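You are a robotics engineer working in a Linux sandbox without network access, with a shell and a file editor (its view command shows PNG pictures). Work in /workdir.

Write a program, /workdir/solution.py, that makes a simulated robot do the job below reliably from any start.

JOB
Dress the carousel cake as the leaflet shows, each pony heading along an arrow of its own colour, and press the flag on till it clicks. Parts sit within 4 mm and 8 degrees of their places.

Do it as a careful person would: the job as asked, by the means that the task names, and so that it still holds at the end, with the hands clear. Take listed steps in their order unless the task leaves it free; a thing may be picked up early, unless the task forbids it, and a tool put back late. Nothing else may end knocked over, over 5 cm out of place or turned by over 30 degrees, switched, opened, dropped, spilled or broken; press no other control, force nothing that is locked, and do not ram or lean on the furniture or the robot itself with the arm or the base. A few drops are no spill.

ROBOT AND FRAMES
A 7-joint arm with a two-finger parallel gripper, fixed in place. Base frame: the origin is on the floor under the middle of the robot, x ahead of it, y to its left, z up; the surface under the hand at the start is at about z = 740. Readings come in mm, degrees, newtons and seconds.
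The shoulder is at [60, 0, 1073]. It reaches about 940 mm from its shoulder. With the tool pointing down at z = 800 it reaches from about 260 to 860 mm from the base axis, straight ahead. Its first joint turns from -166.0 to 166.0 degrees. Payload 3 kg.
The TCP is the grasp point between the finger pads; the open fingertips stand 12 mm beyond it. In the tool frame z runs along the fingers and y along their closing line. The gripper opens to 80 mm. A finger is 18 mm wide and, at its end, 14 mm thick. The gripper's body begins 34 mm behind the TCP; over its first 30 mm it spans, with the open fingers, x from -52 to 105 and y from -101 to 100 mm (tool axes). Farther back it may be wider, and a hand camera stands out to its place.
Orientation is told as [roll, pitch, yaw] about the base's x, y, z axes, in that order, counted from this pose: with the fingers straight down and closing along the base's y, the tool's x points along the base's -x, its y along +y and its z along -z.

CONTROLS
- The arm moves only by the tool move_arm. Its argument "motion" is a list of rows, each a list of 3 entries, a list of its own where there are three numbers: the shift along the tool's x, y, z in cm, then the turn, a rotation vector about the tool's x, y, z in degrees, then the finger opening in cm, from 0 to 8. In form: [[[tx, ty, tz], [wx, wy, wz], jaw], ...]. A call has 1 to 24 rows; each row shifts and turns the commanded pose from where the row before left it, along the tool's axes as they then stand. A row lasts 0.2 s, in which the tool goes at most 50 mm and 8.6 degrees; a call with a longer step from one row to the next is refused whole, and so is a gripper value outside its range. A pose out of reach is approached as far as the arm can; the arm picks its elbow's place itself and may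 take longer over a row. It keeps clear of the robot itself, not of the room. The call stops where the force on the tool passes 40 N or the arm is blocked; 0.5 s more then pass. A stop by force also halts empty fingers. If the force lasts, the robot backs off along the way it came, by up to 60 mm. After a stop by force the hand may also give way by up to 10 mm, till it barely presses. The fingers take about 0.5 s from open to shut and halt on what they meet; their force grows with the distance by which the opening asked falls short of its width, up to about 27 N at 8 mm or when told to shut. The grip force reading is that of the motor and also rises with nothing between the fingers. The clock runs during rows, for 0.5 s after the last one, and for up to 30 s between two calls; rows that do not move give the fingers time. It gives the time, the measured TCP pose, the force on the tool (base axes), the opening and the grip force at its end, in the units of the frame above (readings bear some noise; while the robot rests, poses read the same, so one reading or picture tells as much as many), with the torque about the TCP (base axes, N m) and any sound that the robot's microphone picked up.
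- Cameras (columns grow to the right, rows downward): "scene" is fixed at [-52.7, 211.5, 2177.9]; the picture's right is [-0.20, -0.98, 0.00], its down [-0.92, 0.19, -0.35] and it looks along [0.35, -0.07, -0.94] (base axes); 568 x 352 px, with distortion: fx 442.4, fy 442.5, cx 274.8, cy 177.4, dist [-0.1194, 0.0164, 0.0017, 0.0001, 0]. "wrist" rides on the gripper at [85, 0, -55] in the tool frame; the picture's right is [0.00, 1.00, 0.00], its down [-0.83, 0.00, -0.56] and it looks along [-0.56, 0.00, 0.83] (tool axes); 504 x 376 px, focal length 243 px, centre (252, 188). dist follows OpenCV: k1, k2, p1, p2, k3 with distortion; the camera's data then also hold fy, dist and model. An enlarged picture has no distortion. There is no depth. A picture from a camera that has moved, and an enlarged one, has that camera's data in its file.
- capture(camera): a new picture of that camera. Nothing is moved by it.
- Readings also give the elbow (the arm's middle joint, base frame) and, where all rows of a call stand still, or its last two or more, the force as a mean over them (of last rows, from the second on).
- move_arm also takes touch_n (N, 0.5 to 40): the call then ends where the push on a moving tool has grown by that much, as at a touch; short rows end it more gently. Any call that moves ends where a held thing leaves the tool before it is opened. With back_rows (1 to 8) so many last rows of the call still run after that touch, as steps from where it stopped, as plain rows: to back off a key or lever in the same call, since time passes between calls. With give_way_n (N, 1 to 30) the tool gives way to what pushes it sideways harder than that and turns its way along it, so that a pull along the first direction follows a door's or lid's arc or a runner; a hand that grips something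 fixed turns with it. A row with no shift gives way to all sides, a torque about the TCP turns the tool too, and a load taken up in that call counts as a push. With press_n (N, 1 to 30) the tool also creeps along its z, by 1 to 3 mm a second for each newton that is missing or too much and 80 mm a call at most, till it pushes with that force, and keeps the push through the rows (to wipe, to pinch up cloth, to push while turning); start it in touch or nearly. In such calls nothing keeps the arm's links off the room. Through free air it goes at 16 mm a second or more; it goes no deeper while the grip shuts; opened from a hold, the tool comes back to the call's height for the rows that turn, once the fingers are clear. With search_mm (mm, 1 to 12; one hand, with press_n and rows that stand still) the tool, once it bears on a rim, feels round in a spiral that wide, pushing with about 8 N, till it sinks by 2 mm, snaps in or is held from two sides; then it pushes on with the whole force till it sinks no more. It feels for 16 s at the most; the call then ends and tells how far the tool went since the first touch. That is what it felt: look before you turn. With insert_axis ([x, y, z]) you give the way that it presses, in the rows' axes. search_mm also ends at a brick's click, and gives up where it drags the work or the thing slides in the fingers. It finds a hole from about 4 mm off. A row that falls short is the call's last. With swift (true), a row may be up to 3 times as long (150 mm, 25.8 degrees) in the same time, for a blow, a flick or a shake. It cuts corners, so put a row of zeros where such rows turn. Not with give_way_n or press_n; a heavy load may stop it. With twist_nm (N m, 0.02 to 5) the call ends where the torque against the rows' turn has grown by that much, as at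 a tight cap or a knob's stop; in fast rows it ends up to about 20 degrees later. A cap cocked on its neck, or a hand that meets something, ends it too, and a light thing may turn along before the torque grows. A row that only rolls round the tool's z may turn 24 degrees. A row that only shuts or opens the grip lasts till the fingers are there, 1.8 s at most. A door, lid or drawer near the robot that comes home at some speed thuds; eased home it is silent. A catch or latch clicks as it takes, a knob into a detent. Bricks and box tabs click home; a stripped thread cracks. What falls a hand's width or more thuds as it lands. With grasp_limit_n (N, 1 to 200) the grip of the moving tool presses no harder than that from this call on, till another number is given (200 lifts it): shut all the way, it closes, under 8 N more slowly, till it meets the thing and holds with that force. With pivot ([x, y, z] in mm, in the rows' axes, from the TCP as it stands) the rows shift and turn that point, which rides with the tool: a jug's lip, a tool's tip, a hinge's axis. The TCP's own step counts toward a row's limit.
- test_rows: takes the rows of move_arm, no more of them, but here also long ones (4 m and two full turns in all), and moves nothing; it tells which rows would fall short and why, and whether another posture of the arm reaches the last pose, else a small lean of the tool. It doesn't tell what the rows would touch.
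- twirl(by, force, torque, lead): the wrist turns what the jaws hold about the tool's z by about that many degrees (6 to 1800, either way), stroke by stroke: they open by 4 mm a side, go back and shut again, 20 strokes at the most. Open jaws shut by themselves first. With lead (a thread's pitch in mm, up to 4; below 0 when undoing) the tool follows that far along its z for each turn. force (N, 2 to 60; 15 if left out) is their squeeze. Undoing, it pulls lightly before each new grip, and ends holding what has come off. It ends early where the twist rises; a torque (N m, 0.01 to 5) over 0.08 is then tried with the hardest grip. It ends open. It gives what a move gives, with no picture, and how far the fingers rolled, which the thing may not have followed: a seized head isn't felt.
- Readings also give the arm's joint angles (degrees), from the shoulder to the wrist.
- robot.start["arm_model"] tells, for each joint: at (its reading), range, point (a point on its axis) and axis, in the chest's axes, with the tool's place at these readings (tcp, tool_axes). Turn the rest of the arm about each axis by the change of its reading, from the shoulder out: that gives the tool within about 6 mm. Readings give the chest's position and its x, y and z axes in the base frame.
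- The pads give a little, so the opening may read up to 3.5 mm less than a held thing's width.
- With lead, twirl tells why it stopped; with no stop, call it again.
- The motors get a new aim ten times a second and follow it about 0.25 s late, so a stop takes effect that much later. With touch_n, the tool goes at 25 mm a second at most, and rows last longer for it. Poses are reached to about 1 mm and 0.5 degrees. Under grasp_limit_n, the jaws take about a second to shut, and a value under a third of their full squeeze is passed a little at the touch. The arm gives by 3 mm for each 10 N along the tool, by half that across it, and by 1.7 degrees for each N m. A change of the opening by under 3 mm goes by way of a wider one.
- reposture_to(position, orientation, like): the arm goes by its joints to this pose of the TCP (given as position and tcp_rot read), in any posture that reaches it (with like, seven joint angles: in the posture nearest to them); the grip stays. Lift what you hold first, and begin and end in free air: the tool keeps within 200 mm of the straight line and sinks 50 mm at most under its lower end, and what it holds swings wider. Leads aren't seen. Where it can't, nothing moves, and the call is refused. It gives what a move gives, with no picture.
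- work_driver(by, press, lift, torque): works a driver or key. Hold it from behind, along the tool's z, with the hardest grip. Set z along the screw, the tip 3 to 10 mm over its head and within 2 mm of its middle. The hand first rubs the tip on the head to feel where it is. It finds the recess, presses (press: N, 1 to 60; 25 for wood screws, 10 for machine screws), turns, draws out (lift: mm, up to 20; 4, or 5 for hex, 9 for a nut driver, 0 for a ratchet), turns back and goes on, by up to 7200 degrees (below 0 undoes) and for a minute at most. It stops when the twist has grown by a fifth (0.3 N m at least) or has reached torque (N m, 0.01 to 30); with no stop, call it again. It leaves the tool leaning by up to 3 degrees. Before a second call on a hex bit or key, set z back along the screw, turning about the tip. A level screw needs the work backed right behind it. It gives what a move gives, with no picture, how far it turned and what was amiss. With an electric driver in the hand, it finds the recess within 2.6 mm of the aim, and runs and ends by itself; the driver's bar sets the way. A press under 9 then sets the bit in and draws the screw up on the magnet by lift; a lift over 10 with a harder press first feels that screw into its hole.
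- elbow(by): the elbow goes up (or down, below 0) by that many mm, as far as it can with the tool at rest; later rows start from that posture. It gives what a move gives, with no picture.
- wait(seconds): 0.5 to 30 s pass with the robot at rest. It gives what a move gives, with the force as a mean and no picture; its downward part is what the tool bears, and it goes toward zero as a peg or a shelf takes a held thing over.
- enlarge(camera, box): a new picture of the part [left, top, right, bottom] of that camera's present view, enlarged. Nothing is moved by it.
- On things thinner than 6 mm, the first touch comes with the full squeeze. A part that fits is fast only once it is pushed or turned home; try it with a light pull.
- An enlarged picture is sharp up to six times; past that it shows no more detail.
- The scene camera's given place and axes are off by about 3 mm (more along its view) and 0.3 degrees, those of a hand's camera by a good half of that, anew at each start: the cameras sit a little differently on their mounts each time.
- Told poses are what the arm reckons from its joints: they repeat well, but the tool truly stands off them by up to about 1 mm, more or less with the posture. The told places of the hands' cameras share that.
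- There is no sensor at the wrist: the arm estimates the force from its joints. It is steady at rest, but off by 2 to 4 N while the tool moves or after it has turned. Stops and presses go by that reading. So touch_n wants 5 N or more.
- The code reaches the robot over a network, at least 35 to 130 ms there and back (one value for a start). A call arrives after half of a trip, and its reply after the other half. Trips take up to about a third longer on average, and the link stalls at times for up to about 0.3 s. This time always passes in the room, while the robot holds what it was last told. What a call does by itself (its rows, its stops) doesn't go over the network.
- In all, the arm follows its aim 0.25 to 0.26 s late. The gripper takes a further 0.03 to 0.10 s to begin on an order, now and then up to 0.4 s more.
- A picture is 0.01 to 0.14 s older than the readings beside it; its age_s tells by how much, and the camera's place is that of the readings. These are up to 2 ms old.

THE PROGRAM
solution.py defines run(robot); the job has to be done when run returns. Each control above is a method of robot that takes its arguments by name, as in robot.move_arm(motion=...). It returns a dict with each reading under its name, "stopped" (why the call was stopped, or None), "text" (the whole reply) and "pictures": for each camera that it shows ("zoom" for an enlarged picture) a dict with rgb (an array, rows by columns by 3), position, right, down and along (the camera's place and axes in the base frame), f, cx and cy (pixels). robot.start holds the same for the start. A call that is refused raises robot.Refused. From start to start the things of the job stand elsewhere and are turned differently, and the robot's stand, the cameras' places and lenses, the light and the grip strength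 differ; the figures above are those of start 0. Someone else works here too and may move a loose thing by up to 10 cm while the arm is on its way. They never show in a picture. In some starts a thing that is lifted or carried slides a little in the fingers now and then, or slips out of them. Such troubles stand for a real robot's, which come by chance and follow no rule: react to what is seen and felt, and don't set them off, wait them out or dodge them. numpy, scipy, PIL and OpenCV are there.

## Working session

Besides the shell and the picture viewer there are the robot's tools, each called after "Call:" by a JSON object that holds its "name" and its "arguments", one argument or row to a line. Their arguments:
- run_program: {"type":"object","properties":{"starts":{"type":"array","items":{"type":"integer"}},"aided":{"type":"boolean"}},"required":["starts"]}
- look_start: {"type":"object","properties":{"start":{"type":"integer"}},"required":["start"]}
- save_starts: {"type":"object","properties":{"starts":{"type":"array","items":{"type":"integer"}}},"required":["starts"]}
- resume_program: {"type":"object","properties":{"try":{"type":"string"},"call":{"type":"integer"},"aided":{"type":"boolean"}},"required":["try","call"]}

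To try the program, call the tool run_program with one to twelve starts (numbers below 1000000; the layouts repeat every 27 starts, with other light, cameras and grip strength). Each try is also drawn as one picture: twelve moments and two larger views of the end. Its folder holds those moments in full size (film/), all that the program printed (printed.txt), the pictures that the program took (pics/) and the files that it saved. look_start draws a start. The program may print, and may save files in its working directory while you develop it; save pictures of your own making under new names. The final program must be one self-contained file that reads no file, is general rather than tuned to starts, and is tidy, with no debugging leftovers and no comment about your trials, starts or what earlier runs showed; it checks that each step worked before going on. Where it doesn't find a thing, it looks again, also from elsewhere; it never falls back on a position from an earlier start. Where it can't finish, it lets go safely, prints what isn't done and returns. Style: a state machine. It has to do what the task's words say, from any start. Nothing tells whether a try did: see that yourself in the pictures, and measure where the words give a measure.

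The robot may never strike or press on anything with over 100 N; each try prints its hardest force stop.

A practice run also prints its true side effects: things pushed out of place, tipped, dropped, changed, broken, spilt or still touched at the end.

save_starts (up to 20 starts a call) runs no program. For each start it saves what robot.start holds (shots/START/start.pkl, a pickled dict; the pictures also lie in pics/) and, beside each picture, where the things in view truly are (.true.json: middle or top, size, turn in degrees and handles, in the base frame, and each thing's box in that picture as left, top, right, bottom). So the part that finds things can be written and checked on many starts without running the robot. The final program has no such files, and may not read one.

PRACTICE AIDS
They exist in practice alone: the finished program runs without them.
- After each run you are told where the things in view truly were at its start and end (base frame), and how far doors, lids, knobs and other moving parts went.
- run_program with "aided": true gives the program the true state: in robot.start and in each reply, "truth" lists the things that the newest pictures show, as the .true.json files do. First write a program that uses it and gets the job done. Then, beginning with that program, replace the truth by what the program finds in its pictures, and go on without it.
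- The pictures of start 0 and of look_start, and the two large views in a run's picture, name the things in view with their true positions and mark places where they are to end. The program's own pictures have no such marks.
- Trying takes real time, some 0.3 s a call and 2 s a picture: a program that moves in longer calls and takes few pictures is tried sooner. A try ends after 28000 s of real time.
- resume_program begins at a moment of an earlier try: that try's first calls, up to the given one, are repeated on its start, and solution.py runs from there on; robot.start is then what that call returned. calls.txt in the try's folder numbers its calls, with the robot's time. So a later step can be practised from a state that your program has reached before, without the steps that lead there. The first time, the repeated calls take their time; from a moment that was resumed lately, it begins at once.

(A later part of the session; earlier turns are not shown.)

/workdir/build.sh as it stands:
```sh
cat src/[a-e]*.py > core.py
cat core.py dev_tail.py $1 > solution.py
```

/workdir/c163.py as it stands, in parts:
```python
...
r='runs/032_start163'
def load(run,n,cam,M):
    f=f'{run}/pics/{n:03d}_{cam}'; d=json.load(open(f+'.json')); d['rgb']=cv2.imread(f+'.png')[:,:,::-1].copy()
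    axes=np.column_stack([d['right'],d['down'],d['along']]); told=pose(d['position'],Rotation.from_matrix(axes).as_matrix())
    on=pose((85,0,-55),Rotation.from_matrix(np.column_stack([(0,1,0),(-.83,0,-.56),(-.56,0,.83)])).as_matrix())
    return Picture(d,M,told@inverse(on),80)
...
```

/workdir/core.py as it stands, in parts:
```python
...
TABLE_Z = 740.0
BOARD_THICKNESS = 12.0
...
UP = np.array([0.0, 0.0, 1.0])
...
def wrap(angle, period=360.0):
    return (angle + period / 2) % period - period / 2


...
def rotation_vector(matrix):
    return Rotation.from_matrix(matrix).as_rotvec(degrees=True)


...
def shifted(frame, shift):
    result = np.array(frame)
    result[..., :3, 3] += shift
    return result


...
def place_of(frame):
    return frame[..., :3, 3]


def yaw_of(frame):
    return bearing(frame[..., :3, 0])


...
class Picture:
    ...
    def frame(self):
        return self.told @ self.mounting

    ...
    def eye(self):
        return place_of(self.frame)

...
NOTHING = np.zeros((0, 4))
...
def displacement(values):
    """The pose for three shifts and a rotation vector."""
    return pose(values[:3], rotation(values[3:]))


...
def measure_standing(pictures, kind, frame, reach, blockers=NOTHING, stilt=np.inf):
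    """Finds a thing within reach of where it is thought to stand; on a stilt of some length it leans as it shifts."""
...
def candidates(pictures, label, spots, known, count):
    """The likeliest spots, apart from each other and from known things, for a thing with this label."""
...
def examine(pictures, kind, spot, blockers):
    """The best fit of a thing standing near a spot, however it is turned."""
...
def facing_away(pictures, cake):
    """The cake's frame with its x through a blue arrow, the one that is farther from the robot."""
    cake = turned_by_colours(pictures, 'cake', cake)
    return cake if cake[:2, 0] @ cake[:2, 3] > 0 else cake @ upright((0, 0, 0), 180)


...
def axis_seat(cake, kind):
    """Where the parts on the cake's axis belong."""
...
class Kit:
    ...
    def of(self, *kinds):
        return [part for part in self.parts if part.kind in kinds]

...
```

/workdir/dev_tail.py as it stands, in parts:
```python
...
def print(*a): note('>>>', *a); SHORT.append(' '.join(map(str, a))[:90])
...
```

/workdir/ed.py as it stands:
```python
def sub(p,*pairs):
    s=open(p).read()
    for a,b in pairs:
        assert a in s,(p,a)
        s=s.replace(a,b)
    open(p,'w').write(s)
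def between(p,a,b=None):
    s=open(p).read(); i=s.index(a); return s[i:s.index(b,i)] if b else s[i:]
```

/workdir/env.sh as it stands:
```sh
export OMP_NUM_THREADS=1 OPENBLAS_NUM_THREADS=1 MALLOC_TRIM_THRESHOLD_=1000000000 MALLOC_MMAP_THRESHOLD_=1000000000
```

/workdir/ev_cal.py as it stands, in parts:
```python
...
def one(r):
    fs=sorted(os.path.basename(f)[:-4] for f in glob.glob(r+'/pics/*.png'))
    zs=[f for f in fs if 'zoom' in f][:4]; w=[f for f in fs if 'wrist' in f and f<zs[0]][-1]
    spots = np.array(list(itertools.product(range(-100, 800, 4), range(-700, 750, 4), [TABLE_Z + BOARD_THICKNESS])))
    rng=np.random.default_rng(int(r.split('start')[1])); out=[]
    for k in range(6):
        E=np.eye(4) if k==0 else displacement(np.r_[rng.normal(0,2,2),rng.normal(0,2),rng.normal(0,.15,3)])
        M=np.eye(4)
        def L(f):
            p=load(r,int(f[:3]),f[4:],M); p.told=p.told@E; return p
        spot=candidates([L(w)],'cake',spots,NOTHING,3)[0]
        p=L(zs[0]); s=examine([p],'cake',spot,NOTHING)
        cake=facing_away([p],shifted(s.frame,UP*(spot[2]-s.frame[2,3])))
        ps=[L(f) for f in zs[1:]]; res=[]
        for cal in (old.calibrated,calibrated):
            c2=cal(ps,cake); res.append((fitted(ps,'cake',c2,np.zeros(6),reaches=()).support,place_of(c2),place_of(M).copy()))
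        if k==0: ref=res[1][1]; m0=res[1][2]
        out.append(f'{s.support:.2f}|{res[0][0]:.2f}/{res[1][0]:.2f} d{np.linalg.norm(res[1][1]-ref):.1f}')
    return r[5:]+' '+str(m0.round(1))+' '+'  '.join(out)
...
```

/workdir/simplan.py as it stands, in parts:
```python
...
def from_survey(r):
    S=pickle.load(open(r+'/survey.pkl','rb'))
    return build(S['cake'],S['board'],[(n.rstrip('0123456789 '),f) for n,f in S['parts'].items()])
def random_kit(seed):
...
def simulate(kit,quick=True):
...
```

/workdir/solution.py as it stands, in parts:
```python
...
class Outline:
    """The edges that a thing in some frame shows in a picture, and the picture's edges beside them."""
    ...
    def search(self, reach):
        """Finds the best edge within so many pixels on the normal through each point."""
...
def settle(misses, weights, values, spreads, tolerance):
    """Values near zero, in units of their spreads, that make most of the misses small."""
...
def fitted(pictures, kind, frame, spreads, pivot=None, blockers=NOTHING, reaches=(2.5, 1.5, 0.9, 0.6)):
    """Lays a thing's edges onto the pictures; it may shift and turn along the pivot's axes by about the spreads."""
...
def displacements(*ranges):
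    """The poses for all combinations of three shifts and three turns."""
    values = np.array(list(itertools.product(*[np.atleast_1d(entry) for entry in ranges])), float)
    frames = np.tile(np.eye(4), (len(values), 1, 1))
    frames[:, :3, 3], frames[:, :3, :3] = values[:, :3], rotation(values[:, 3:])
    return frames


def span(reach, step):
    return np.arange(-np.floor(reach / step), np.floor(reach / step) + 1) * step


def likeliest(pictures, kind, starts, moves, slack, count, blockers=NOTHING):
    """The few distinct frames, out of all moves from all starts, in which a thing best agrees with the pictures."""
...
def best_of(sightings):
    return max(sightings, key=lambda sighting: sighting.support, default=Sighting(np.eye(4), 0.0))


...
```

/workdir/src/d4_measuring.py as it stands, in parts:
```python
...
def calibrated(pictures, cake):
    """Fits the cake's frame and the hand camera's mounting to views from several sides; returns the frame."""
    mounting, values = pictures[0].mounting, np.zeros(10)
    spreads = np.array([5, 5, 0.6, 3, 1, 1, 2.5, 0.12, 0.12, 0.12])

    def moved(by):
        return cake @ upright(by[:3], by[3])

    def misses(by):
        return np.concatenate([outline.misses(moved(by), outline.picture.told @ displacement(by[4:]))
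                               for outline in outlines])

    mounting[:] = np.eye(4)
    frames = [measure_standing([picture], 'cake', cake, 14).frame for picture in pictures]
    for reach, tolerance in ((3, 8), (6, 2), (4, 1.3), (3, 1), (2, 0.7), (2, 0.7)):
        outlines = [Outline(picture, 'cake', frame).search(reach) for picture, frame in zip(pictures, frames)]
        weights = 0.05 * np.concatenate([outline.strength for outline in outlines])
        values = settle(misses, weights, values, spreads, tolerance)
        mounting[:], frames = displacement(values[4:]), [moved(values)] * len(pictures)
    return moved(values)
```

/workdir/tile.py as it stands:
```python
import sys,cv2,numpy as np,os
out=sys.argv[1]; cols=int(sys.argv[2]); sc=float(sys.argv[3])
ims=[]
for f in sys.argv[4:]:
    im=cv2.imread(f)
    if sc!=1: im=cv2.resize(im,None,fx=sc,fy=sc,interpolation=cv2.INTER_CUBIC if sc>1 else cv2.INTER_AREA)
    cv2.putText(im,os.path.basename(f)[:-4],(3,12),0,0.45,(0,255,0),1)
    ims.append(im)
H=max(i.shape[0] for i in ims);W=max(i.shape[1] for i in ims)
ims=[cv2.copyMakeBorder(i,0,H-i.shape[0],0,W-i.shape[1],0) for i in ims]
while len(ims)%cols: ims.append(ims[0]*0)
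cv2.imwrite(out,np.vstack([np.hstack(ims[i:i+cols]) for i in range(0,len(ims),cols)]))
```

```bash
cd /workdir; cat simplan.py; cat src/b_planning.py
```

```text
from core import *
import pickle,json,glob,sys,time
START=pickle.load(open('shots/0/start.pkl','rb'))
def layout(s):
    T=[t for f in ('scene',) for t in json.load(open(f'shots/{s}/pics/000_{f}.true.json'))['things']]
    c=[t for t in T if t['name']=='iced cake'][0]; cake=upright((*c['centre'][:2],752),c['yaw']+90)
    T0=json.load(open('shots/0/pics/000_scene.true.json'))['things']; c0=upright((415,125,752),0); P=[]
    for t in T0:
        lab=[l for l in ('pink pony','blue pony','yellow pony','stick','pole') if l in t['name']]
        if lab: P.append((lab[0],cake@inverse(c0)@upright((*t['centre'][:2],752),t['yaw'])))
    return cake,P
def build(cake,board,P):
    pl=Planner(START); kit=Kit(pl); kit.set_board(board); kit.set_cake(cake); pl.surveyed=True
    for lab,f in P: kit.found([p for p in kit.lost if p.label==lab][0],f)
    return kit
def from_survey(r):
    S=pickle.load(open(r+'/survey.pkl','rb'))
    return build(S['cake'],S['board'],[(n.rstrip('0123456789 '),f) for n,f in S['parts'].items()])
def random_kit(seed):
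    g=np.random.default_rng(seed); cake,P=layout(seed%27)
    can=np.array([g.uniform(-56,44),g.uniform(-410,-310),0]); 
    def spot(others):
        while True:
            p=np.array([g.uniform(-147,130),g.uniform(-280,-100),0.])
            if g.random()<.15: p=np.array([g.uniform(160,175),g.uniform(-25,95),-12.])
            if np.hypot(*p[:2])>148 and np.linalg.norm(p-can)>110 and np.abs(p[:2]-(87,-182)).max()>38 and all(np.hypot(p[0]-x,p[1]+182)>19 for x in (-9,-89)) and all(np.linalg.norm(p-o)>44 for o in others): return p
    b=spot([]); f=spot([b])
    P+=[('canopy',cake@upright(can,g.uniform(0,360))),('bead',cake@upright(b)),('flag',cake@upright(f,g.uniform(0,360)))]
    return build(cake,cake@pose((-3.7,-1,0)),P)
def describe(kit): return ' '.join(f"{p.name}{np.round(place_of(inverse(kit.cake)@p.frame))[:2].astype(int)}"+(f'/{yaw_of(inverse(kit.cake)@p.frame):.0f}' if p.kind=='flag' else '') for p in kit.of('bead','flag'))
def simulate(kit,quick=True):
    pl=kit.planner; K=pl.kinematics; out=[describe(kit),'|']; ok=True
    q=pl.approaches([tool_pose(place_of(kit.cake)+UP*400,yaw_of(kit.cake))],0,80)[0].hover
    for n in range(40):
        if kit.step is None: break
        if quick and kit.tidied and kit.step in ('pony','stick'):
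            for i,p in enumerate(kit.of(kit.step)): kit.set_part(p,(pony_seat if p.kind=='pony' else stick_seat)(kit.cake,i)); p.seated=True
            continue
        if quick and kit.step=='pony':
            t=kit.parking()
            if t is None: kit.tidied=True; continue
        else: t=kit.next_transfer()
        if t is None: out.append(f'NONE {kit.step}'); ok=False; break
        p=t.part; h=HANDLING[p.kind]; r0=True
        if p.kind in LOOSE_KINDS and kit.on_cake(t.seat): r0=pl.route(q,t.place.hover,h.opening,None); q=t.place.hover
        r1=pl.route(q,t.pick.hover,h.opening,None); del pl.things[p.name]
        r2=pl.route(t.pick.hover,t.place.hover,h.width,placed(inverse(t.pick.goal)@p.frame,SHAPES[p.kind]))
        q=t.place.hover; kit.set_part(p,t.seat); p.seated=kit.on_cake(t.seat); p.moves+=1
        if p.kind=='pole': kit.tidied=False
        good=bool(r0 and r1 and r2); ok&=good
        if p.kind not in ('stick','pony') or not p.seated or not good or t.cost>20: out.append(f"{'' if p.seated else 'park-'}{p.kind}:{t.cost:.0f}"+('' if good else f'!ROUTE{int(bool(r0))}{int(bool(r1))}{int(bool(r2))}'))
    return ok,' '.join(out)
if __name__=='__main__':
    quick=sys.argv[1]=='q'
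    for a in sys.argv[2:]:
        t=time.time(); kit=random_kit(int(a)) if a.isdigit() else from_survey('runs/'+a)
        ok,s=simulate(kit,quick); print('ok  ' if ok else 'FAIL',a,s,f'{time.time()-t:.0f}s',flush=True)


# ----------------------------------------------------------------------------------------------
# Solid shapes, as rows of balls (x, y, z, radius) in each thing's own frame
# ----------------------------------------------------------------------------------------------
def balls(points, radius):
    return np.column_stack([points, np.full(len(points), float(radius))])


def rod(bottom, top, radius):
    heights = np.linspace(bottom + radius, top - radius, int((top - bottom) / radius) + 1)
    return balls(np.outer(heights, UP), radius)


def hoops(*rings):
    return np.vstack([balls(circle(radius, height, int(radius * 6.3 / size) + 1), size)
                      for radius, height, size in rings])


def slab(xs, ys, z, size):
    return balls(np.array([(x, y, z) for x in np.arange(xs[0], xs[1] + 1, size)
                           for y in np.arange(ys[0], ys[1] + 1, size)]), size)


def placed(frame, shape):
    return np.column_stack([transform(frame, shape[:, :3]), shape[:, 3]])


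SHAPES = {
    'cake': hoops((94, 76, 6), (88, 62, 10), (88, 45, 10), (88, 30, 10), (92, 14, 10), (110, 5, 6),
                  (76, 66, 12), (58, 66, 12), (40, 66, 12), (20, 66, 12)),
    'pole': np.vstack([rod(0, POLE_SHOULDER + 4, 8), rod(POLE_SHOULDER, POLE_LENGTH, 4)]),
    'tip': rod(-11, 0, 4),
    'stand': slab((-14, 14), (-14, 14), 13, 9.3),
    'stick': rod(0, STICK_LENGTH, 5),
    'pony': np.vstack([balls(in_xz(along_outline(PONY_OUTLINE, 5)[0], y), 0.5) for y in (-3.5, 3.5)]),
    'canopy': np.vstack([hoops((87, 6, 6), (87, 16, 6), (72, 20, 8), (58, 26, 8), (44, 32, 8), (28, 39, 8)),
                         rod(40, CANOPY_HEIGHT + 2, 13)]),
    'bead': balls(np.array([[0, 0, BEAD_HEIGHT / 2]]), 12.5),
    'flag': np.vstack([rod(-2, 29, 8), rod(24, FLAG_HEIGHT, 3),
                       balls(in_xz(np.array([(7, 55), (7, 42), (17, 52), (17, 45), (27, 48.5), (35, 48.5)])), 3)]),
}


def furniture(board):
    """The board's two pegs and the leaflet on its easel behind it, as balls."""
    rise, across = np.meshgrid(np.arange(0, 301, 15.0), np.arange(-520, -99, 15.0))
    sheet = np.column_stack([163 + 0.52 * rise.ravel(), across.ravel(), 0.86 * rise.ravel() - BOARD_THICKNESS - 4])
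    pegs = [rod(0, 13, 4) + (x, -181, 0, 0) for x in (-6, -86)]
    return placed(board, np.vstack([balls(sheet, 11), *pegs]))


# ----------------------------------------------------------------------------------------------
# The arm's kinematics and its room to move
# ----------------------------------------------------------------------------------------------
LINKS = ((0, 0, 0), (0, 0, -90), (0, 316, 90), (82.5, 0, 90), (-82.5, 384, -90), (0, 0, 90), (88, 0, 90))
JOINT_SIGN = np.array([1, 1, 1, -1, 1, -1, 1.0])
JOINT_ZERO = np.array([0, 0, 0, 0, 0, 180, 45.0])
FLANGE_TO_TOOL = upright((0, 0, 207), 135.0)
LINK_BALLS = {
    2: [(0, 0, -60, 62), (82, 40, 0, 64)],
    3: [(0, 0, 0, 64), (0, 0, 55, 64), (-82, 100, 0, 62)],
    4: [(0, 0, -250, 60), (0, 15, -200, 58), (0, 55, -165, 45), (0, 78, -125, 38), (0, 88, -90, 38),
        (0, 92, -55, 40), (0, 82, 0, 58), (0, 35, 0, 54)],
    5: [(0, 0, 10, 56), (45, 10, 10, 54), (88, -10, 0, 50), (88, 40, 0, 50)],
}
# Parts of the hand in the tool's frame: middle, half sizes, and widening in x per mm towards the wrist.
HAND_BOXES = np.array([
    (0, 0, -70, 25.5, 102, 36, 0.17), (-40, 0, -62, 12, 15, 19, 0), (91, 0, -63, 18, 15, 17, 0),
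    (52, 0, -80, 26, 6, 14, 0), (0, 0, -135, 45, 45, 30, 0), (0, -65, -128, 40, 26, 22, 0),
    (0, 72, -114, 8, 32, 10, 0)])
CORNERS = np.array(list(itertools.product((-1.0, 1.0), repeat=3)))
SWIVELS = (0.0, -0.2, 0.2, -0.4, 0.4, -0.6, 0.6)


def hand_boxes(opening):
    fingers = [(0, side * (opening / 2 + offset), z, width, thickness, length, 0) for side in (-1, 1)
               for offset, z, width, thickness, length in ((7, 3, 9, 7, 9), (11, -10, 10, 8, 5), (16, -24, 11, 9, 10))]
    return np.vstack([HAND_BOXES, fingers])


def finger_tips(opening):
    return np.array([(0, side * (opening / 2 + 7), 12) for side in (-1, 1)])


def hand_corners(opening):
    boxes = hand_boxes(opening)
    offsets = CORNERS[None] * boxes[:, None, 3:6]
    offsets[..., 0] -= CORNERS[None, :, 0] * offsets[..., 2] * boxes[:, None, 6]
    return (boxes[:, None, :3] + offsets).reshape(-1, 3)


def hand_gap(tool, opening, obstacles):
    """The least distance from the hand to these balls."""
    local = (obstacles[:, :3] - tool[:3, 3]) @ tool[:3, :3]
    near = np.linalg.norm(local + UP * 70, axis=1) < 175
    if not near.any():
        return 50.0
    boxes = hand_boxes(opening)
    offset = local[near, None, :] - boxes[None, :, :3]
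    outside = np.abs(offset) - boxes[None, :, 3:6]
    outside[..., 0] += np.clip(offset[..., 2], -boxes[:, 5], boxes[:, 5]) * boxes[:, 6]
    gaps = np.linalg.norm(np.maximum(outside, 0), axis=2) + np.minimum(outside.max(2), 0)
    return min(50.0, (gaps.min(1) - obstacles[near, 3]).min())


def ball_gap(movers, obstacles):
    """The least distance between each set of balls in movers (sets, balls, 4) and the obstacles."""
    if not len(obstacles):
        return np.full(len(movers), 200.0)
    flat = movers.reshape(-1, 4)
    square = ((flat[:, :3] ** 2).sum(1)[:, None] + (obstacles[:, :3] ** 2).sum(1)
              - 2 * flat[:, :3] @ obstacles[:, :3].T)
    gaps = (np.sqrt(np.maximum(square, 0)) - obstacles[:, 3]).min(1) - flat[:, 3]
    return gaps.reshape(len(movers), -1).min(1)


class Kinematics:
    """Forward and inverse kinematics for many postures at once."""

    def __init__(self, start):
        model = start['arm_model']
        self.shoulder = np.array(start['chest position']) + model['point'][0]
        self.low, self.high = np.array(model['range'], float).T
        self.fixed = [pose((a, 0, 0), rotation([twist, 0, 0])) @ pose((0, 0, d)) for a, d, twist in LINKS]

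    def frames(self, joints):
        angles = np.radians(np.atleast_2d(joints) * JOINT_SIGN + JOINT_ZERO)
        turn = np.tile(np.eye(4), angles.shape + (1, 1))
        turn[..., 0, 0] = turn[..., 1, 1] = np.cos(angles)
        turn[..., 1, 0] = np.sin(angles)
        turn[..., 0, 1] = -turn[..., 1, 0]
        frame, result = pose(self.shoulder), []
        for index, fixed in enumerate(self.fixed):
            frame = frame @ fixed @ turn[:, index]
            result.append(frame)
        return np.stack(result + [frame @ FLANGE_TO_TOOL], 1)

    def tool(self, joints):
        return self.frames(joints)[:, 7]

    def link_balls(self, joints):
        frames = self.frames(joints)
        shapes = {link: np.array(rows, float) for link, rows in LINK_BALLS.items()}
        centres = np.concatenate([transform(frames[:, link], rows[:, :3]) for link, rows in shapes.items()], 1)
        radii = np.concatenate([rows[:, 3] for rows in shapes.values()])
        return np.dstack([centres, np.tile(radii, (len(centres), 1))])

    def margin(self, joints):
        """How far the postures are from a joint's end, or from a stretched, folded or sidelong elbow."""
        limits = np.minimum(joints - self.low, self.high - joints).min(-1)
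        return np.minimum.reduce([limits, joints[..., 3] - 32, 173 - joints[..., 3], 80 - np.abs(joints[..., 2])])

    def solve(self, tools, joints, swivel=None, rounds=12):
        """Postures near the given ones that reach the tool poses; swivel leans the plane of the elbow."""
        joints = np.array(joints, float)
        for count in range(rounds + 1):
            frames = self.frames(joints)
            axes = frames[:, :7, :3, 2] * JOINT_SIGN[:, None]
            miss = np.hstack([(place_of(tools) - place_of(frames[:, 7])) / 300,
                              np.radians(rotation_vector(tools[:, :3, :3] @ frames[:, 7, :3, :3].swapaxes(1, 2)))])
            slope = np.dstack([np.cross(axes, place_of(frames[:, 7:] - frames[:, :7])) / 300, axes])
            if count == rounds:
                return joints, np.abs(miss).max(1) < 0.002
            if swivel is not None:
                lean = np.cross(axes, axes[:, 3:4])[..., 2] * (np.arange(7) < 3)
                miss = np.column_stack([miss, swivel - axes[:, 3, 2]])
                slope = np.dstack([slope, lean])
            normal = slope.swapaxes(1, 2) @ slope + 2e-4 * np.eye(miss.shape[1])
            step = np.degrees(slope @ np.linalg.solve(normal, miss[..., None]))[..., 0]
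            joints += step * np.minimum(1, 20 / (np.abs(step).max(1, keepdims=True) + 1e-9))

    def postures(self, tools, swivels=SWIVELS):
        """All postures that reach the tool poses: (index of the pose, joints, swivel)."""
        wrist = place_of(tools) - 207 * tools[:, :3, 2] - self.shoulder
        seeds = np.tile([0, 10, 0, 110, 0, 60, 0.0], (len(tools), 1))
        seeds[:, 0] = bearing(wrist)
        seeds[:, 6] = seeds[:, 0] - bearing(tools[:, :3, 1]) + 90
        level, _ = self.solve(tools, seeds, 0.0, 14)
        index = np.repeat(np.arange(len(tools)), len(swivels))
        swivel = np.tile(swivels, len(tools))
        joints, reached = self.solve(tools[index], level[index], swivel, 14)
        middle = (self.low + self.high) / 2
        joints = middle + wrap(joints - middle)
        good = reached & (self.margin(joints) > 4)
        return index[good], joints[good], swivel[good]


class Approach:
    """A straight way from a hover pose to a working pose, with the postures along it."""

    def __init__(self, index, tools, joints, cost):
        self.index, self.tools, self.joints, self.cost = index, tools, joints, cost

    @property
    def goal(self):
        return self.tools[0]

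    @property
    def ceiling(self):
        return self.tools[-1, 2, 3]

    @property
    def lift(self):
        return self.ceiling - self.goal[2, 3]

    @property
    def hover(self):
        return self.joints[-1]


def crowding(gap, least, wanted):
    """A cost that rises as a gap shrinks from what is wanted, and is endless below the least."""
    return np.where(gap < least, np.inf, 10 * ramp(gap, wanted, least) ** 2)


class Planner:
    """Chooses postures and ways that keep the hand, the arm and the load off everything known."""

    def __init__(self, start):
        self.kinematics = Kinematics(start)
        self.board = None
        self.surveyed = False
        self.things = {}
        self.bumps = np.zeros((0, 3))

    def put(self, name, kind, frame):
        self.things[name] = placed(frame, SHAPES[kind])

    def imagining(self, things):
        """A planner for the same room with other things in it."""
        other = copy.copy(self)
        other.things = things
        return other

    def obstacles(self, ignore=()):
        shapes = [shape for name, shape in self.things.items() if name not in ignore]
        return np.vstack(shapes + [np.zeros((0, 4))])

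    def room_gap(self, points, radii=0.0):
        """The least distance from each set of points to table, board and wall, or to where unseen things may be."""
        if self.board is None:
            return (points[..., 2] - radii - TABLE_Z - 280).min(-1)
        local = transform(inverse(self.board), points)
        over_board = (np.abs(local[..., :2]) < np.add(BOARD_HALF, 3)).all(-1)
        floor = local[..., 2] + (np.where(over_board, 0, BOARD_THICKNESS) if self.surveyed else -POLE_LENGTH)
        return (np.minimum(floor, 345 - local[..., 0]) - radii).min(-1)

    def hand_gaps(self, tools, opening, obstacles):
        gaps = np.array([hand_gap(tool, opening, obstacles) for tool in tools])
        corners = transform(tools, hand_corners(opening))
        body, fingers = map(self.room_gap, np.split(corners, [len(HAND_BOXES) * len(CORNERS)], 1))
        return np.minimum.reduce([gaps, body, np.where(fingers < -1.5, fingers, fingers + 10)])

    def note_bump(self, tool, opening):
        self.bumps = np.vstack([self.bumps, transform(tool, finger_tips(opening))])

    def bump_cost(self, tool, opening):
        """What it costs to bring the fingers near places where they have met something unforeseen."""
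        apart = np.linalg.norm(transform(tool, finger_tips(opening))[:, None] - self.bumps, axis=2)
        return 20 * ramp(apart, 30, 0).sum()

    def arm_gaps(self, joints, obstacles):
        links = self.kinematics.link_balls(joints)
        tall = obstacles[obstacles[:, 2] + obstacles[:, 3] > (links[..., 2] - links[..., 3]).min() - 60]
        return np.minimum(ball_gap(links, tall), self.room_gap(links[..., :3], links[..., 3]))

    def approaches(self, goals, lift, opening, ignore=(), least=2.5):
        """For each goal that can be come to from straight above, the way with the best posture."""
        goals, obstacles = np.array(goals), self.obstacles(ignore)
        rises = np.unique(np.minimum(np.r_[0, 10, 22, 36:lift + 25:25], lift))
        costs = np.full(len(goals), np.inf)
        for index, goal in enumerate(goals):
            if self.hand_gaps(goal[None], opening, obstacles)[0] >= least:
                column = np.array([shifted(goal, UP * rise) for rise in rises])
                costs[index] = (crowding(self.hand_gaps(column, opening, obstacles).min(), least, 16)
                                + self.bump_cost(goal, opening))
        free = np.flatnonzero(np.isfinite(costs))
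        if not len(free):
            return []
        which, joints, swivel = self.kinematics.postures(goals[free])
        if not len(which):
            return []
        which, track, good = free[which], [joints], np.ones(len(which), bool)
        for rise in rises[1:]:
            joints, reached = self.kinematics.solve(shifted(goals[which], UP * rise), joints, rounds=3)
            track.append(joints)
            good &= reached
        track = np.stack(track, 1)
        cost = (costs[which] + 4 * np.abs(swivel) + 0.5 * crowding(self.kinematics.margin(track).min(1), 4, 25)
                + 0.3 * crowding(-np.abs(track[..., 4]).max(1), -150, -50))
        best = {}
        for row in np.argsort(cost):
            index = which[row]
            if good[row] and cost[row] < (best[index].cost if index in best else np.inf):
                total = cost[row] + crowding(self.arm_gaps(track[row], obstacles).min(), 8, 45)
                if total < (best[index].cost if index in best else np.inf):
                    column = np.array([shifted(goals[index], UP * rise) for rise in rises])
                    best[index] = Approach(index, column, track[row], total)
        return sorted(best.values(), key=lambda approach: approach.cost)

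    def gaps_on_way(self, start, end, opening, load):
        count = int(np.abs(end - start).max() / 2.5) + 3
        joints = start + np.outer(np.linspace(0, 1, count), end - start)
        tools, obstacles = self.kinematics.tool(joints), self.obstacles()
        gaps = np.minimum(self.hand_gaps(tools, opening, obstacles), self.arm_gaps(joints, obstacles))
        if load is not None:
            carried = np.dstack([transform(tools, load[:, :3]), np.tile(load[:, 3], (count, 1))])
            high = obstacles[obstacles[:, 2] + obstacles[:, 3] > carried[..., 2].min() - 60]
            gaps = np.minimum(gaps, np.minimum(ball_gap(carried, high), self.room_gap(carried[..., :3], load[:, 3])))
        return gaps, place_of(tools)

    def raised(self, joints, height):
        """A posture like this one with the tool at least this high, drawn in or out if the arm needs it."""
        tool = self.kinematics.tool(joints)[0]
        inward = -heading(bearing(place_of(tool) - self.kinematics.shoulder))
        for pull in (0, 60, -60, 130, -130, 200):
            goal = shifted(tool, UP * max(0, height - tool[2, 3]) + inward * pull)
            result, reached = self.kinematics.solve(goal[None], joints[None])
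            if reached[0] and self.kinematics.margin(result[0]) > 3:
                return result[0]
        return joints

    def spare_room(self, postures, opening, load):
        """By how much a way through postures is roomier than wished, or None if it is too narrow."""
        legs = [self.gaps_on_way(start, end, opening, load) for start, end in zip(postures, postures[1:])]
        gaps, points = (np.concatenate(part) for part in zip(*legs))
        if gaps.min() < min(8, gaps[0] - 1, gaps[-1] - 1):
            return None
        slack = [gaps[i] - 3 + 0.15 * np.linalg.norm(points - points[i], axis=1) for i in (0, -1)]
        return (gaps - np.minimum(30, np.minimum(*slack))).min()

    def roomiest(self, ways, opening, load):
        """The first of these ways that is roomy enough, else the roomiest, or None if all are too narrow."""
        best, best_room = None, -np.inf
        for way in ways:
            room = self.spare_room(way, opening, load)
            if room is not None and room > best_room:
                best, best_room = way, room
            if best_room >= 0:
                break
        return best

    def ways_over(self, start, end):
        yield [start, end]
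        for height in (1120, 1200, 1280):
            first, middle, last = (self.raised(joints, height) for joints in (start, (start + end) / 2, end))
            yield from ([start, *via, end] for via in ([last], [first], [middle], [first, last]))

    def climb(self, joints, opening, load):
        """Postures that lead up out of a narrow place, where the arm cannot simply rise."""
        way, scatter = [joints], np.random.default_rng(0).normal(0, (6, 12, 6, 12, 8, 12, 6), (3000, 7))
        for _ in range(4):
            here = self.kinematics.tool(way[-1])[0]
            if here[2, 3] > 1080:
                break
            near = way[-1] + scatter
            near = near[self.kinematics.margin(near) > 4]
            tools = self.kinematics.tool(near)
            shift = place_of(tools - here)
            worth = (np.minimum(shift[:, 2], 90) - 0.6 * np.linalg.norm(shift[:, :2], axis=1)
                     - 60 * np.linalg.norm(tools[:, :3, :3] - here[:3, :3], axis=(1, 2)))
            step = self.roomiest(([way[-1], near[row]] for row in np.argsort(-worth)[:12] if shift[row, 2] > 25),
                                 opening, load)
            way += step[1:] if step else []
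        return way

    def route(self, start, end, opening, load):
        """The postures along a clear way from one posture to another, or None."""
        way = self.roomiest(self.ways_over(start, end), opening, load)
        if way is None or self.spare_room(way, opening, load) < -12:
            up, down = (self.climb(joints, opening, load) for joints in (start, end))
            over = self.roomiest(self.ways_over(up[-1], down[-1]), opening, load)
            if over:
                way = self.roomiest(filter(None, (way, up[:-1] + over + down[-2::-1])), opening, load)
        return way
```

```bash
cd /workdir; . ./env.sh; head -24 runs/032_start153/calls.txt | tr '\n' ';'; cat > ev_cal2.py <<'E'
from c163 import *
import sys
def one(r,kk):
    fs=sorted(os.path.basename(f)[:-4] for f in glob.glob(r+'/pics/*.png'))
    zs=[f for f in fs if 'zoom' in f][:4]; w=[f for f in fs if 'wrist' in f and f<zs[0]][-1]
    spots = np.array(list(itertools.product(range(-100, 800, 4), range(-700, 750, 4), [TABLE_Z + BOARD_THICKNESS])))
    rng=np.random.default_rng(int(r.split('start')[1])); out=[]
    for k in range(6):
        E=np.eye(4) if k==0 else displacement(np.r_[rng.normal(0,2,2),rng.normal(0,2),rng.normal(0,.15,3)])
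        if k!=kk: continue
        M=np.eye(4)
        def L(f):
            p=load(r,int(f[:3]),f[4:],M); p.told=p.told@E; return p
        spot=candidates([L(w)],'cake',spots,NOTHING,3)[0]
        p=L(zs[0]); s=examine([p],'cake',spot,NOTHING)
        cake=facing_away([p],shifted(s.frame,UP*(spot[2]-s.frame[2,3])))
        ps=[L(f) for f in zs[1:]]
        print(place_of(E),rotation_vector(E[:3,:3]),place_of(cake))
        for p in ps:
            s=measure_standing([p],'cake',cake,14); print(s.support,place_of(s.frame),yaw_of(s.frame),p.focal)
one('runs/028_start141',3); one('runs/032_start163',4)
E
python ev_cal2.py; P=runs/032_start153/pics; python tile.py pics/s.png 4 0.8 $(ls $P/*.png | sed -n 3,10p)
```

```text
1 0.1 s capture;2 1.3 s move_arm;3 4.0 s reposture_to;4 6.2 s reposture_to;5 7.4 s move_arm;6 7.6 s capture;7 7.9 s enlarge;8 8.3 s enlarge;9 8.6 s enlarge;10 10.6 s reposture_to;11 12.2 s reposture_to;12 12.3 s capture;13 12.6 s enlarge;14 15.3 s reposture_to;15 16.9 s reposture_to;16 18.4 s reposture_to;17 18.5 s enlarge;18 18.7 s capture;19 20.6 s reposture_to;20 22.4 s reposture_to;21 22.5 s enlarge;22 22.6 s capture;23 24.4 s reposture_to;24 26.2 s reposture_to;[ 2.46515581 -3.02235553  2.18709127] [-0.0093434  -0.06041161 -0.29152874] [459.18822357 226.28736867 752.        ]
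0.2657713722397003 [465.27587044 232.82644161 751.99638949] -0.882438344755462 [666.5 666.5]
0.3221554422403026 [459.18193742 226.83593583 751.53456951] -0.004332441635999823 [589.6 589.6]
0.24936561250342204 [459.44728254 220.80818097 752.12696048] -0.8818443172098304 [666.5 666.5]
[ 3.15948758 -2.60594105 -1.04997239] [ 0.21859061  0.19018331 -0.08028612] [507.39377039 181.56036673 752.        ]
0.8900955447167747 [520.38419793 184.0891566  751.83288586] 0.10225992408380186 [662.9 662.9]
0.8836969909783856 [508.9571916  182.26746122 754.73895217] 0.03960955827009281 [586.5 586.5]
0.8944439403587369 [507.06537937 169.87871415 751.47959685] 0.11951538443952385 [662.9 662.9]
```

View /workdir/pics/s.png

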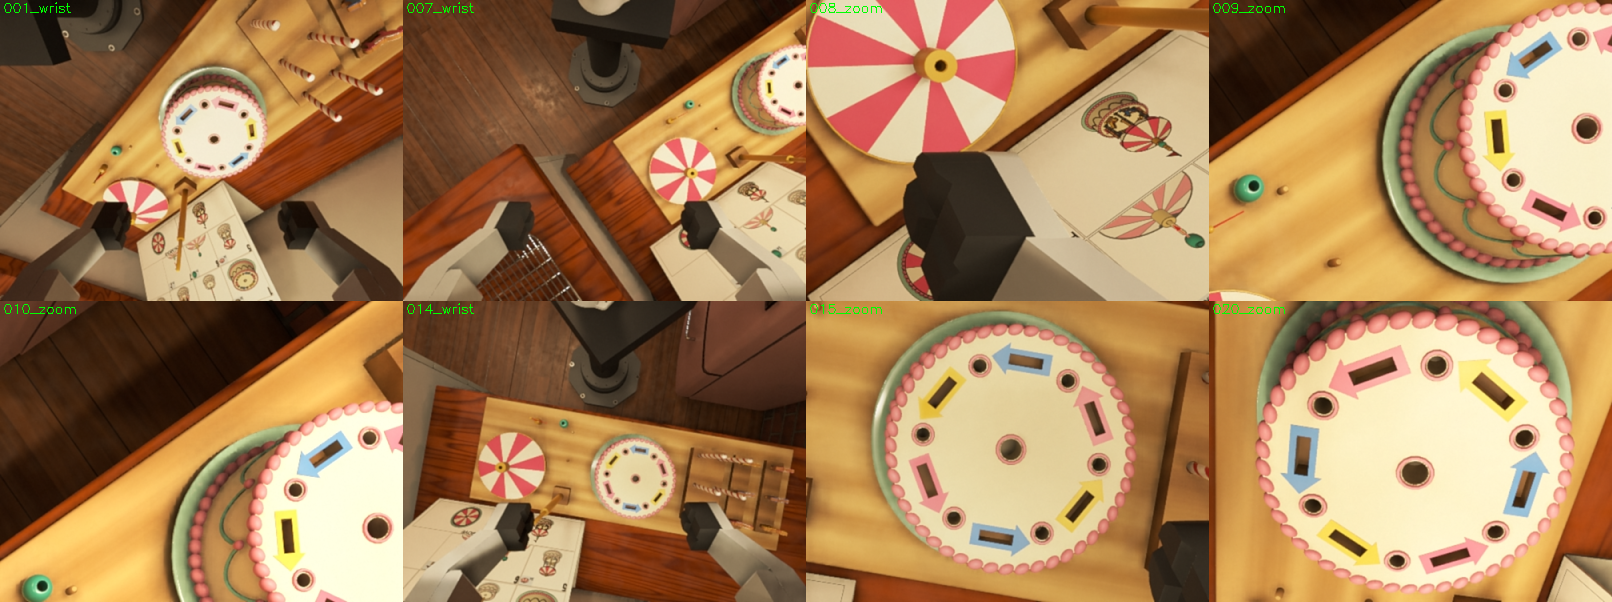

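```bash
cd /workdir; . ./env.sh; python - <<'E'
from ed import *
p='src/d4_measuring.py'
sub(p,(between(p,"    mounting[:] = np.eye(4)\n"),"""    mounting[:] = np.eye(4)
    outlines, moves = [], displacements(span(16, 2), span(16, 2), span(6, 6), 0, 0, span(2, 2))
    for picture in pictures:
        alone = best_of(fitted([picture], 'cake', start, (3, 3, 4, 0.3, 0.3, 1), reaches=(3, 2, 1.2, 0.8))
                        for start in likeliest([picture], 'cake', [cake], moves, 1.2, 3))
        outlines.append(Outline(picture, 'cake', alone.frame).search(2))
    weights = 0.05 * np.concatenate([outline.strength for outline in outlines])
    for tolerance in (16, 8, 4, 2, 1, 0.7):
        values = settle(misses, weights, values, spreads, tolerance)
    mounting[:] = displacement(values[4:])
    return moved(values)
"""))
E
sh build.sh; cp good_032.py solution.py; sed -i "s/if k==0: ref=res\[1\]\[1\]; m0=res\[1\]\[2\]/if k==0: ref=res[1][1]; m0=res[1][2]; out.append(f'old-new {np.linalg.norm(res[0][1]-ref):.2f}')/; s/for k in range(6)/for k in range(8)/; s/out.append(f'{s.support:.2f}|{res\[0\]\[0\]:.2f}\/{res\[1\]\[0\]:.2f} d/out.append(f'{res[1][0]:.2f} d/; s/    zs=\[f for f in fs if 'zoom' in f\]\[:4\]/    zs=[f for f in fs if 'zoom' in f][3*('153' in r):][:4]/" ev_cal.py; time python ev_cal.py
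```

```text
028_start140 [0.5 0.5 1.9] old-new 0.00  0.90 d0.0  0.89 d0.1  0.85 d0.1  0.88 d0.1  0.90 d0.0  0.90 d0.0  0.90 d0.1  0.90 d0.1
028_start141 [ 0.1  0.9 -3.7] old-new 0.02  0.90 d0.0  0.89 d0.1  0.89 d0.1  0.89 d0.1  0.89 d0.0  0.89 d0.0  0.90 d0.1  0.87 d0.0
028_start142 [0.4 0.2 0.9] old-new 0.01  0.88 d0.0  0.88 d0.2  0.88 d0.0  0.88 d0.0  0.89 d0.1  0.88 d0.0  0.88 d0.0  0.88 d0.0
028_start143 [-0.4  0.2  0.5] old-new 0.00  0.88 d0.0  0.88 d0.1  0.87 d0.1  0.88 d0.0  0.88 d0.0  0.88 d0.0  0.88 d0.0  0.88 d0.0
028_start144 [-0.9 -0.  -0.9] old-new 0.00  0.90 d0.0  0.89 d0.0  0.89 d0.0  0.89 d0.0  0.89 d0.0  0.90 d0.0  0.89 d0.1  0.89 d0.0
028_start145 [-0.5  0.5 -1.3] old-new 0.03  0.73 d0.0  0.73 d0.2  0.73 d0.0  0.73 d0.0  0.72 d0.0  0.72 d0.4  0.72 d0.0  0.73 d0.1
028_start146 [-1.2  0.  -2.7] old-new 0.01  0.90 d0.0  0.90 d0.0  0.89 d0.0  0.88 d0.1  0.90 d0.1  0.90 d0.0  0.89 d0.1  0.90 d0.0
028_start147 [ 0.4  0.4 -3.5] old-new 0.00  0.87 d0.0  0.86 d0.0  0.85 d0.0  0.86 d0.1  0.87 d0.1  0.87 d0.1  0.87 d0.0  0.86 d0.0
028_start148 [-0.8 -0.2 -0.1] old-new 0.00  0.92 d0.0  0.92 d0.1  0.90 d0.2  0.90 d0.1  0.92 d0.1  0.92 d0.0  0.92 d0.1  0.92 d0.0
028_start149 [ 0.3 -1.9  0.6] old-new 0.02  0.89 d0.0  0.87 d0.0  0.89 d0.0  0.89 d0.0  0.89 d0.0  0.89 d0.0  0.90 d0.0  0.90 d0.0
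028_start150 [ 0.1 -0.7  0.6] old-new 0.02  0.88 d0.0  0.86 d0.1  0.85 d0.1  0.86 d0.1  0.86 d0.1  0.88 d0.0  0.86 d0.1  0.88 d0.0
028_start151 [-0.1  0.4  0.3] old-new 0.01  0.92 d0.0  0.92 d0.1  0.91 d0.0  0.92 d0.1  0.92 d0.1  0.91 d0.0  0.92 d0.0  0.92 d0.0
032_start152 [ 0.8 -0.5 -1.4] old-new 0.01  0.89 d0.0  0.89 d0.0  0.89 d0.2  0.88 d0.1  0.88 d0.1  0.88 d0.0  0.89 d0.0  0.89 d0.1
032_start153 [-1.3  0.8 -1. ] old-new 0.02  0.88 d0.0  0.87 d0.0  0.89 d0.1  0.86 d0.1  0.87 d0.1  0.87 d0.1  0.86 d0.0  0.88 d0.0
032_start154 [-0.8  0.7 -1.1] old-new 0.01  0.77 d0.0  0.76 d0.0  0.77 d0.0  0.77 d0.1  0.77 d0.0  0.76 d0.1  0.76 d0.1  0.76 d0.1
032_start155 [ 0.3 -0.  -1.1] old-new 0.00  0.91 d0.0  0.91 d0.1  0.91 d0.0  0.91 d0.1  0.91 d0.0  0.91 d0.2  0.90 d0.0  0.90 d0.0
032_start156 [ 0.3  1.8 -0.8] old-new 0.01  0.91 d0.0  0.91 d0.0  0.91 d0.1  0.91 d0.1  0.92 d0.0  0.91 d0.0  0.91 d0.0  0.92 d0.0
032_start157 [ 0.  -0.2  0.4] old-new 0.00  0.91 d0.0  0.91 d0.1  0.91 d0.0  0.91 d0.2  0.91 d0.0  0.89 d0.1  0.91 d0.0  0.90 d0.1
032_start158 [ 0.7 -1.  -2.4] old-new 0.01  0.90 d0.0  0.88 d0.1  0.89 d0.0  0.90 d0.1  0.89 d0.0  0.89 d0.0  0.90 d0.1  0.88 d0.2
032_start159 [ 0.6 -1.8  1.1] old-new 0.03  0.81 d0.0  0.81 d0.2  0.80 d0.0  0.80 d0.0  0.80 d0.1  0.79 d0.2  0.80 d0.1  0.80 d0.0
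032_start160 [1.6 0.6 0.4] old-new 0.01  0.82 d0.0  0.82 d0.1  0.82 d0.0  0.82 d0.0  0.81 d0.1  0.82 d0.0  0.82 d0.2  0.83 d0.0
032_start161 [0.9 0.2 2.3] old-new 0.00  0.90 d0.0  0.89 d0.0  0.89 d0.1  0.90 d0.0  0.89 d0.0  0.89 d0.0  0.89 d0.0  0.89 d0.1
032_start162 [-0.3  0.1  4.1] old-new 0.01  0.89 d0.0  0.89 d0.0  0.88 d0.1  0.89 d0.0  0.89 d0.0  0.89 d0.0  0.88 d0.0  0.89 d0.0
032_start163 [-1.7  1.6  3.1] old-new 3.21  0.90 d0.0  0.89 d0.0  0.90 d0.0  0.89 d0.1  0.36 d8.3  0.90 d0.1  0.90 d0.1  0.90 d0.1
real	2m53.088s
user	5m41.179s
sys	0m0.475s
```

```bash
cd /workdir; . ./env.sh; ls runs/*/survey.pkl | tr '\n' ' '; cat > fl.py <<'E'
from simplan import *
import simplan
from multiprocessing import Pool
def job(a):
    t=time.time(); kit=random_kit(int(a)) if a.isdigit() else from_survey('runs/'+a)
    ok,s=simulate(kit,True); f=kit.of('flag')[0]
    off=wrap(yaw_of(f.frame)-yaw_of(axis_seat(kit.cake,'flag'))) if f.seated else np.nan
    return f"{'ok  ' if ok else 'FAIL'} {a} cake{place_of(kit.cake)[:2].round()}/{yaw_of(kit.cake):.0f} off {off:.0f} {s} {time.time()-t:.0f}s"
if __name__=='__main__':
    with Pool(3) as P:
        for l in P.imap(job,sys.argv[1:]): print(l,flush=True)
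E
python fl.py 025_start73; ls runs/032_start154/ runs/032_start154/film; tail -50 runs/032_start154/calls.txt | tr '\n' ';'
```

```text
runs/015_start0/survey.pkl runs/015_start5/survey.pkl runs/021_start30/survey.pkl runs/021_start31/survey.pkl runs/021_start33/survey.pkl runs/021_start37/survey.pkl runs/021_start45/survey.pkl runs/021_start46/survey.pkl runs/021_start47/survey.pkl runs/021_start48/survey.pkl runs/021_start52/survey.pkl runs/021_start54/survey.pkl runs/021_start55/survey.pkl runs/021_start56/survey.pkl runs/025_start34/survey.pkl runs/025_start35/survey.pkl runs/025_start36/survey.pkl runs/025_start38/survey.pkl runs/025_start39/survey.pkl runs/025_start40/survey.pkl runs/025_start41/survey.pkl runs/025_start57/survey.pkl runs/025_start58/survey.pkl runs/025_start72/survey.pkl runs/025_start73/survey.pkl runs/025_start79/survey.pkl runs/026_start112/survey.pkl runs/026_start113/survey.pkl runs/026_start114/survey.pkl runs/026_start116/survey.pkl runs/026_start117/survey.pkl runs/026_start123/survey.pkl runs/026_start124/survey.pkl runs/026_start125/survey.pkl runs/026_start130/survey.pkl runs/026_start131/survey.pkl runs/026_start132/survey.pkl runs/026_start134/survey.pkl runs/029_start141/survey.pkl runs/029_start150/survey.pkl runs/031_start141/survey.pkl ok   025_start73 cake[347. 524.]/45 off 0 bead[ 125 -160] flag[ -25 -158]/-36 | pole:0 park-bead:8 canopy:1 bead:1 flag:8 16s
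runs/032_start154/:
calls.txt
film
film.png
pics
printed.txt
solution.py

runs/032_start154/film:
00_0s.png
01_24s.png
02_88s.png
03_113s.png
04_142s.png
05_219s.png
06_285s.png
07_405s.png
08_520s.png
09_644s.png
10_882s.png
11_930s.png
465 846.8 s reposture_to;466 846.9 s capture;467 848.1 s move_arm;468 848.2 s enlarge;469 850.2 s move_arm;470 851.4 s move_arm;471 852.6 s move_arm;472 853.8 s move_arm;473 855.2 s move_arm;474 855.3 s enlarge;475 859.7 s reposture_to;476 861.0 s reposture_to;477 862.5 s move_arm;478 862.6 s enlarge;479 866.6 s move_arm;480 867.6 s move_arm;481 870.5 s move_arm;482 872.1 s move_arm;483 873.4 s move_arm;484 873.4 s enlarge;485 874.6 s move_arm;486 876.1 s move_arm;487 877.7 s reposture_to;488 878.7 s move_arm;489 878.8 s enlarge;490 879.9 s move_arm;491 882.1 s reposture_to;492 883.5 s reposture_to;493 883.6 s capture;494 884.9 s move_arm;495 885.0 s enlarge;496 887.2 s move_arm;497 888.4 s move_arm;498 889.5 s move_arm;499 890.8 s move_arm;500 892.1 s move_arm;501 892.2 s enlarge;502 903.4 s reposture_to;503 905.5 s reposture_to;504 906.5 s move_arm;505 906.6 s enlarge;506 917.4 s move_arm;507 918.6 s move_arm;508 920.4 s move_arm;509 922.4 s move_arm;510 923.7 s move_arm;511 923.8 s enlarge;512 925.1 s move_arm;513 928.1 s reposture_to;514 929.5 s move_arm;
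```

```bash
cd /workdir; . ./env.sh; python - <<'E'
from ed import *
p='src/d4_measuring.py'
sub(p,("""    weights = 0.05 * np.concatenate([outline.strength for outline in outlines])
    for tolerance in (16, 8, 4, 2, 1, 0.7):
        values = settle(misses, weights, values, spreads, tolerance)
""","""    weights = 0.1 * np.concatenate([outline.strength for outline in outlines])
    for tolerance in (16, 8, 4, 2, 1, 0.7):
        values = settle(misses, weights * tolerance ** 2, values, spreads, tolerance)
"""))
E
sh build.sh; cp good_032.py solution.py; python -c "
from ev_cal import *
print(one('runs/032_start163')); print(one('runs/028_start141'))"; P=runs/032_start154/pics; ls $P/*.png | tail -8; python tile.py pics/s.png 3 1 $(ls $P/*.png | tail -6)
```

```text
032_start163 [-1.7  1.6  3.1] old-new 3.21  0.90 d0.0  0.89 d0.0  0.90 d0.0  0.89 d0.1  0.90 d0.1  0.90 d0.1  0.90 d0.1  0.90 d0.1
028_start141 [ 0.1  0.9 -3.7] old-new 0.02  0.90 d0.0  0.89 d0.1  0.89 d0.1  0.89 d0.1  0.89 d0.0  0.89 d0.0  0.90 d0.1  0.87 d0.0
runs/032_start154/pics/525_zoom.png
runs/032_start154/pics/531_zoom.png
runs/032_start154/pics/536_zoom.png
runs/032_start154/pics/541_wrist.png
runs/032_start154/pics/543_zoom.png
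runs/032_start154/pics/549_zoom.png
runs/032_start154/pics/553_zoom.png
runs/032_start154/pics/559_zoom.png
```

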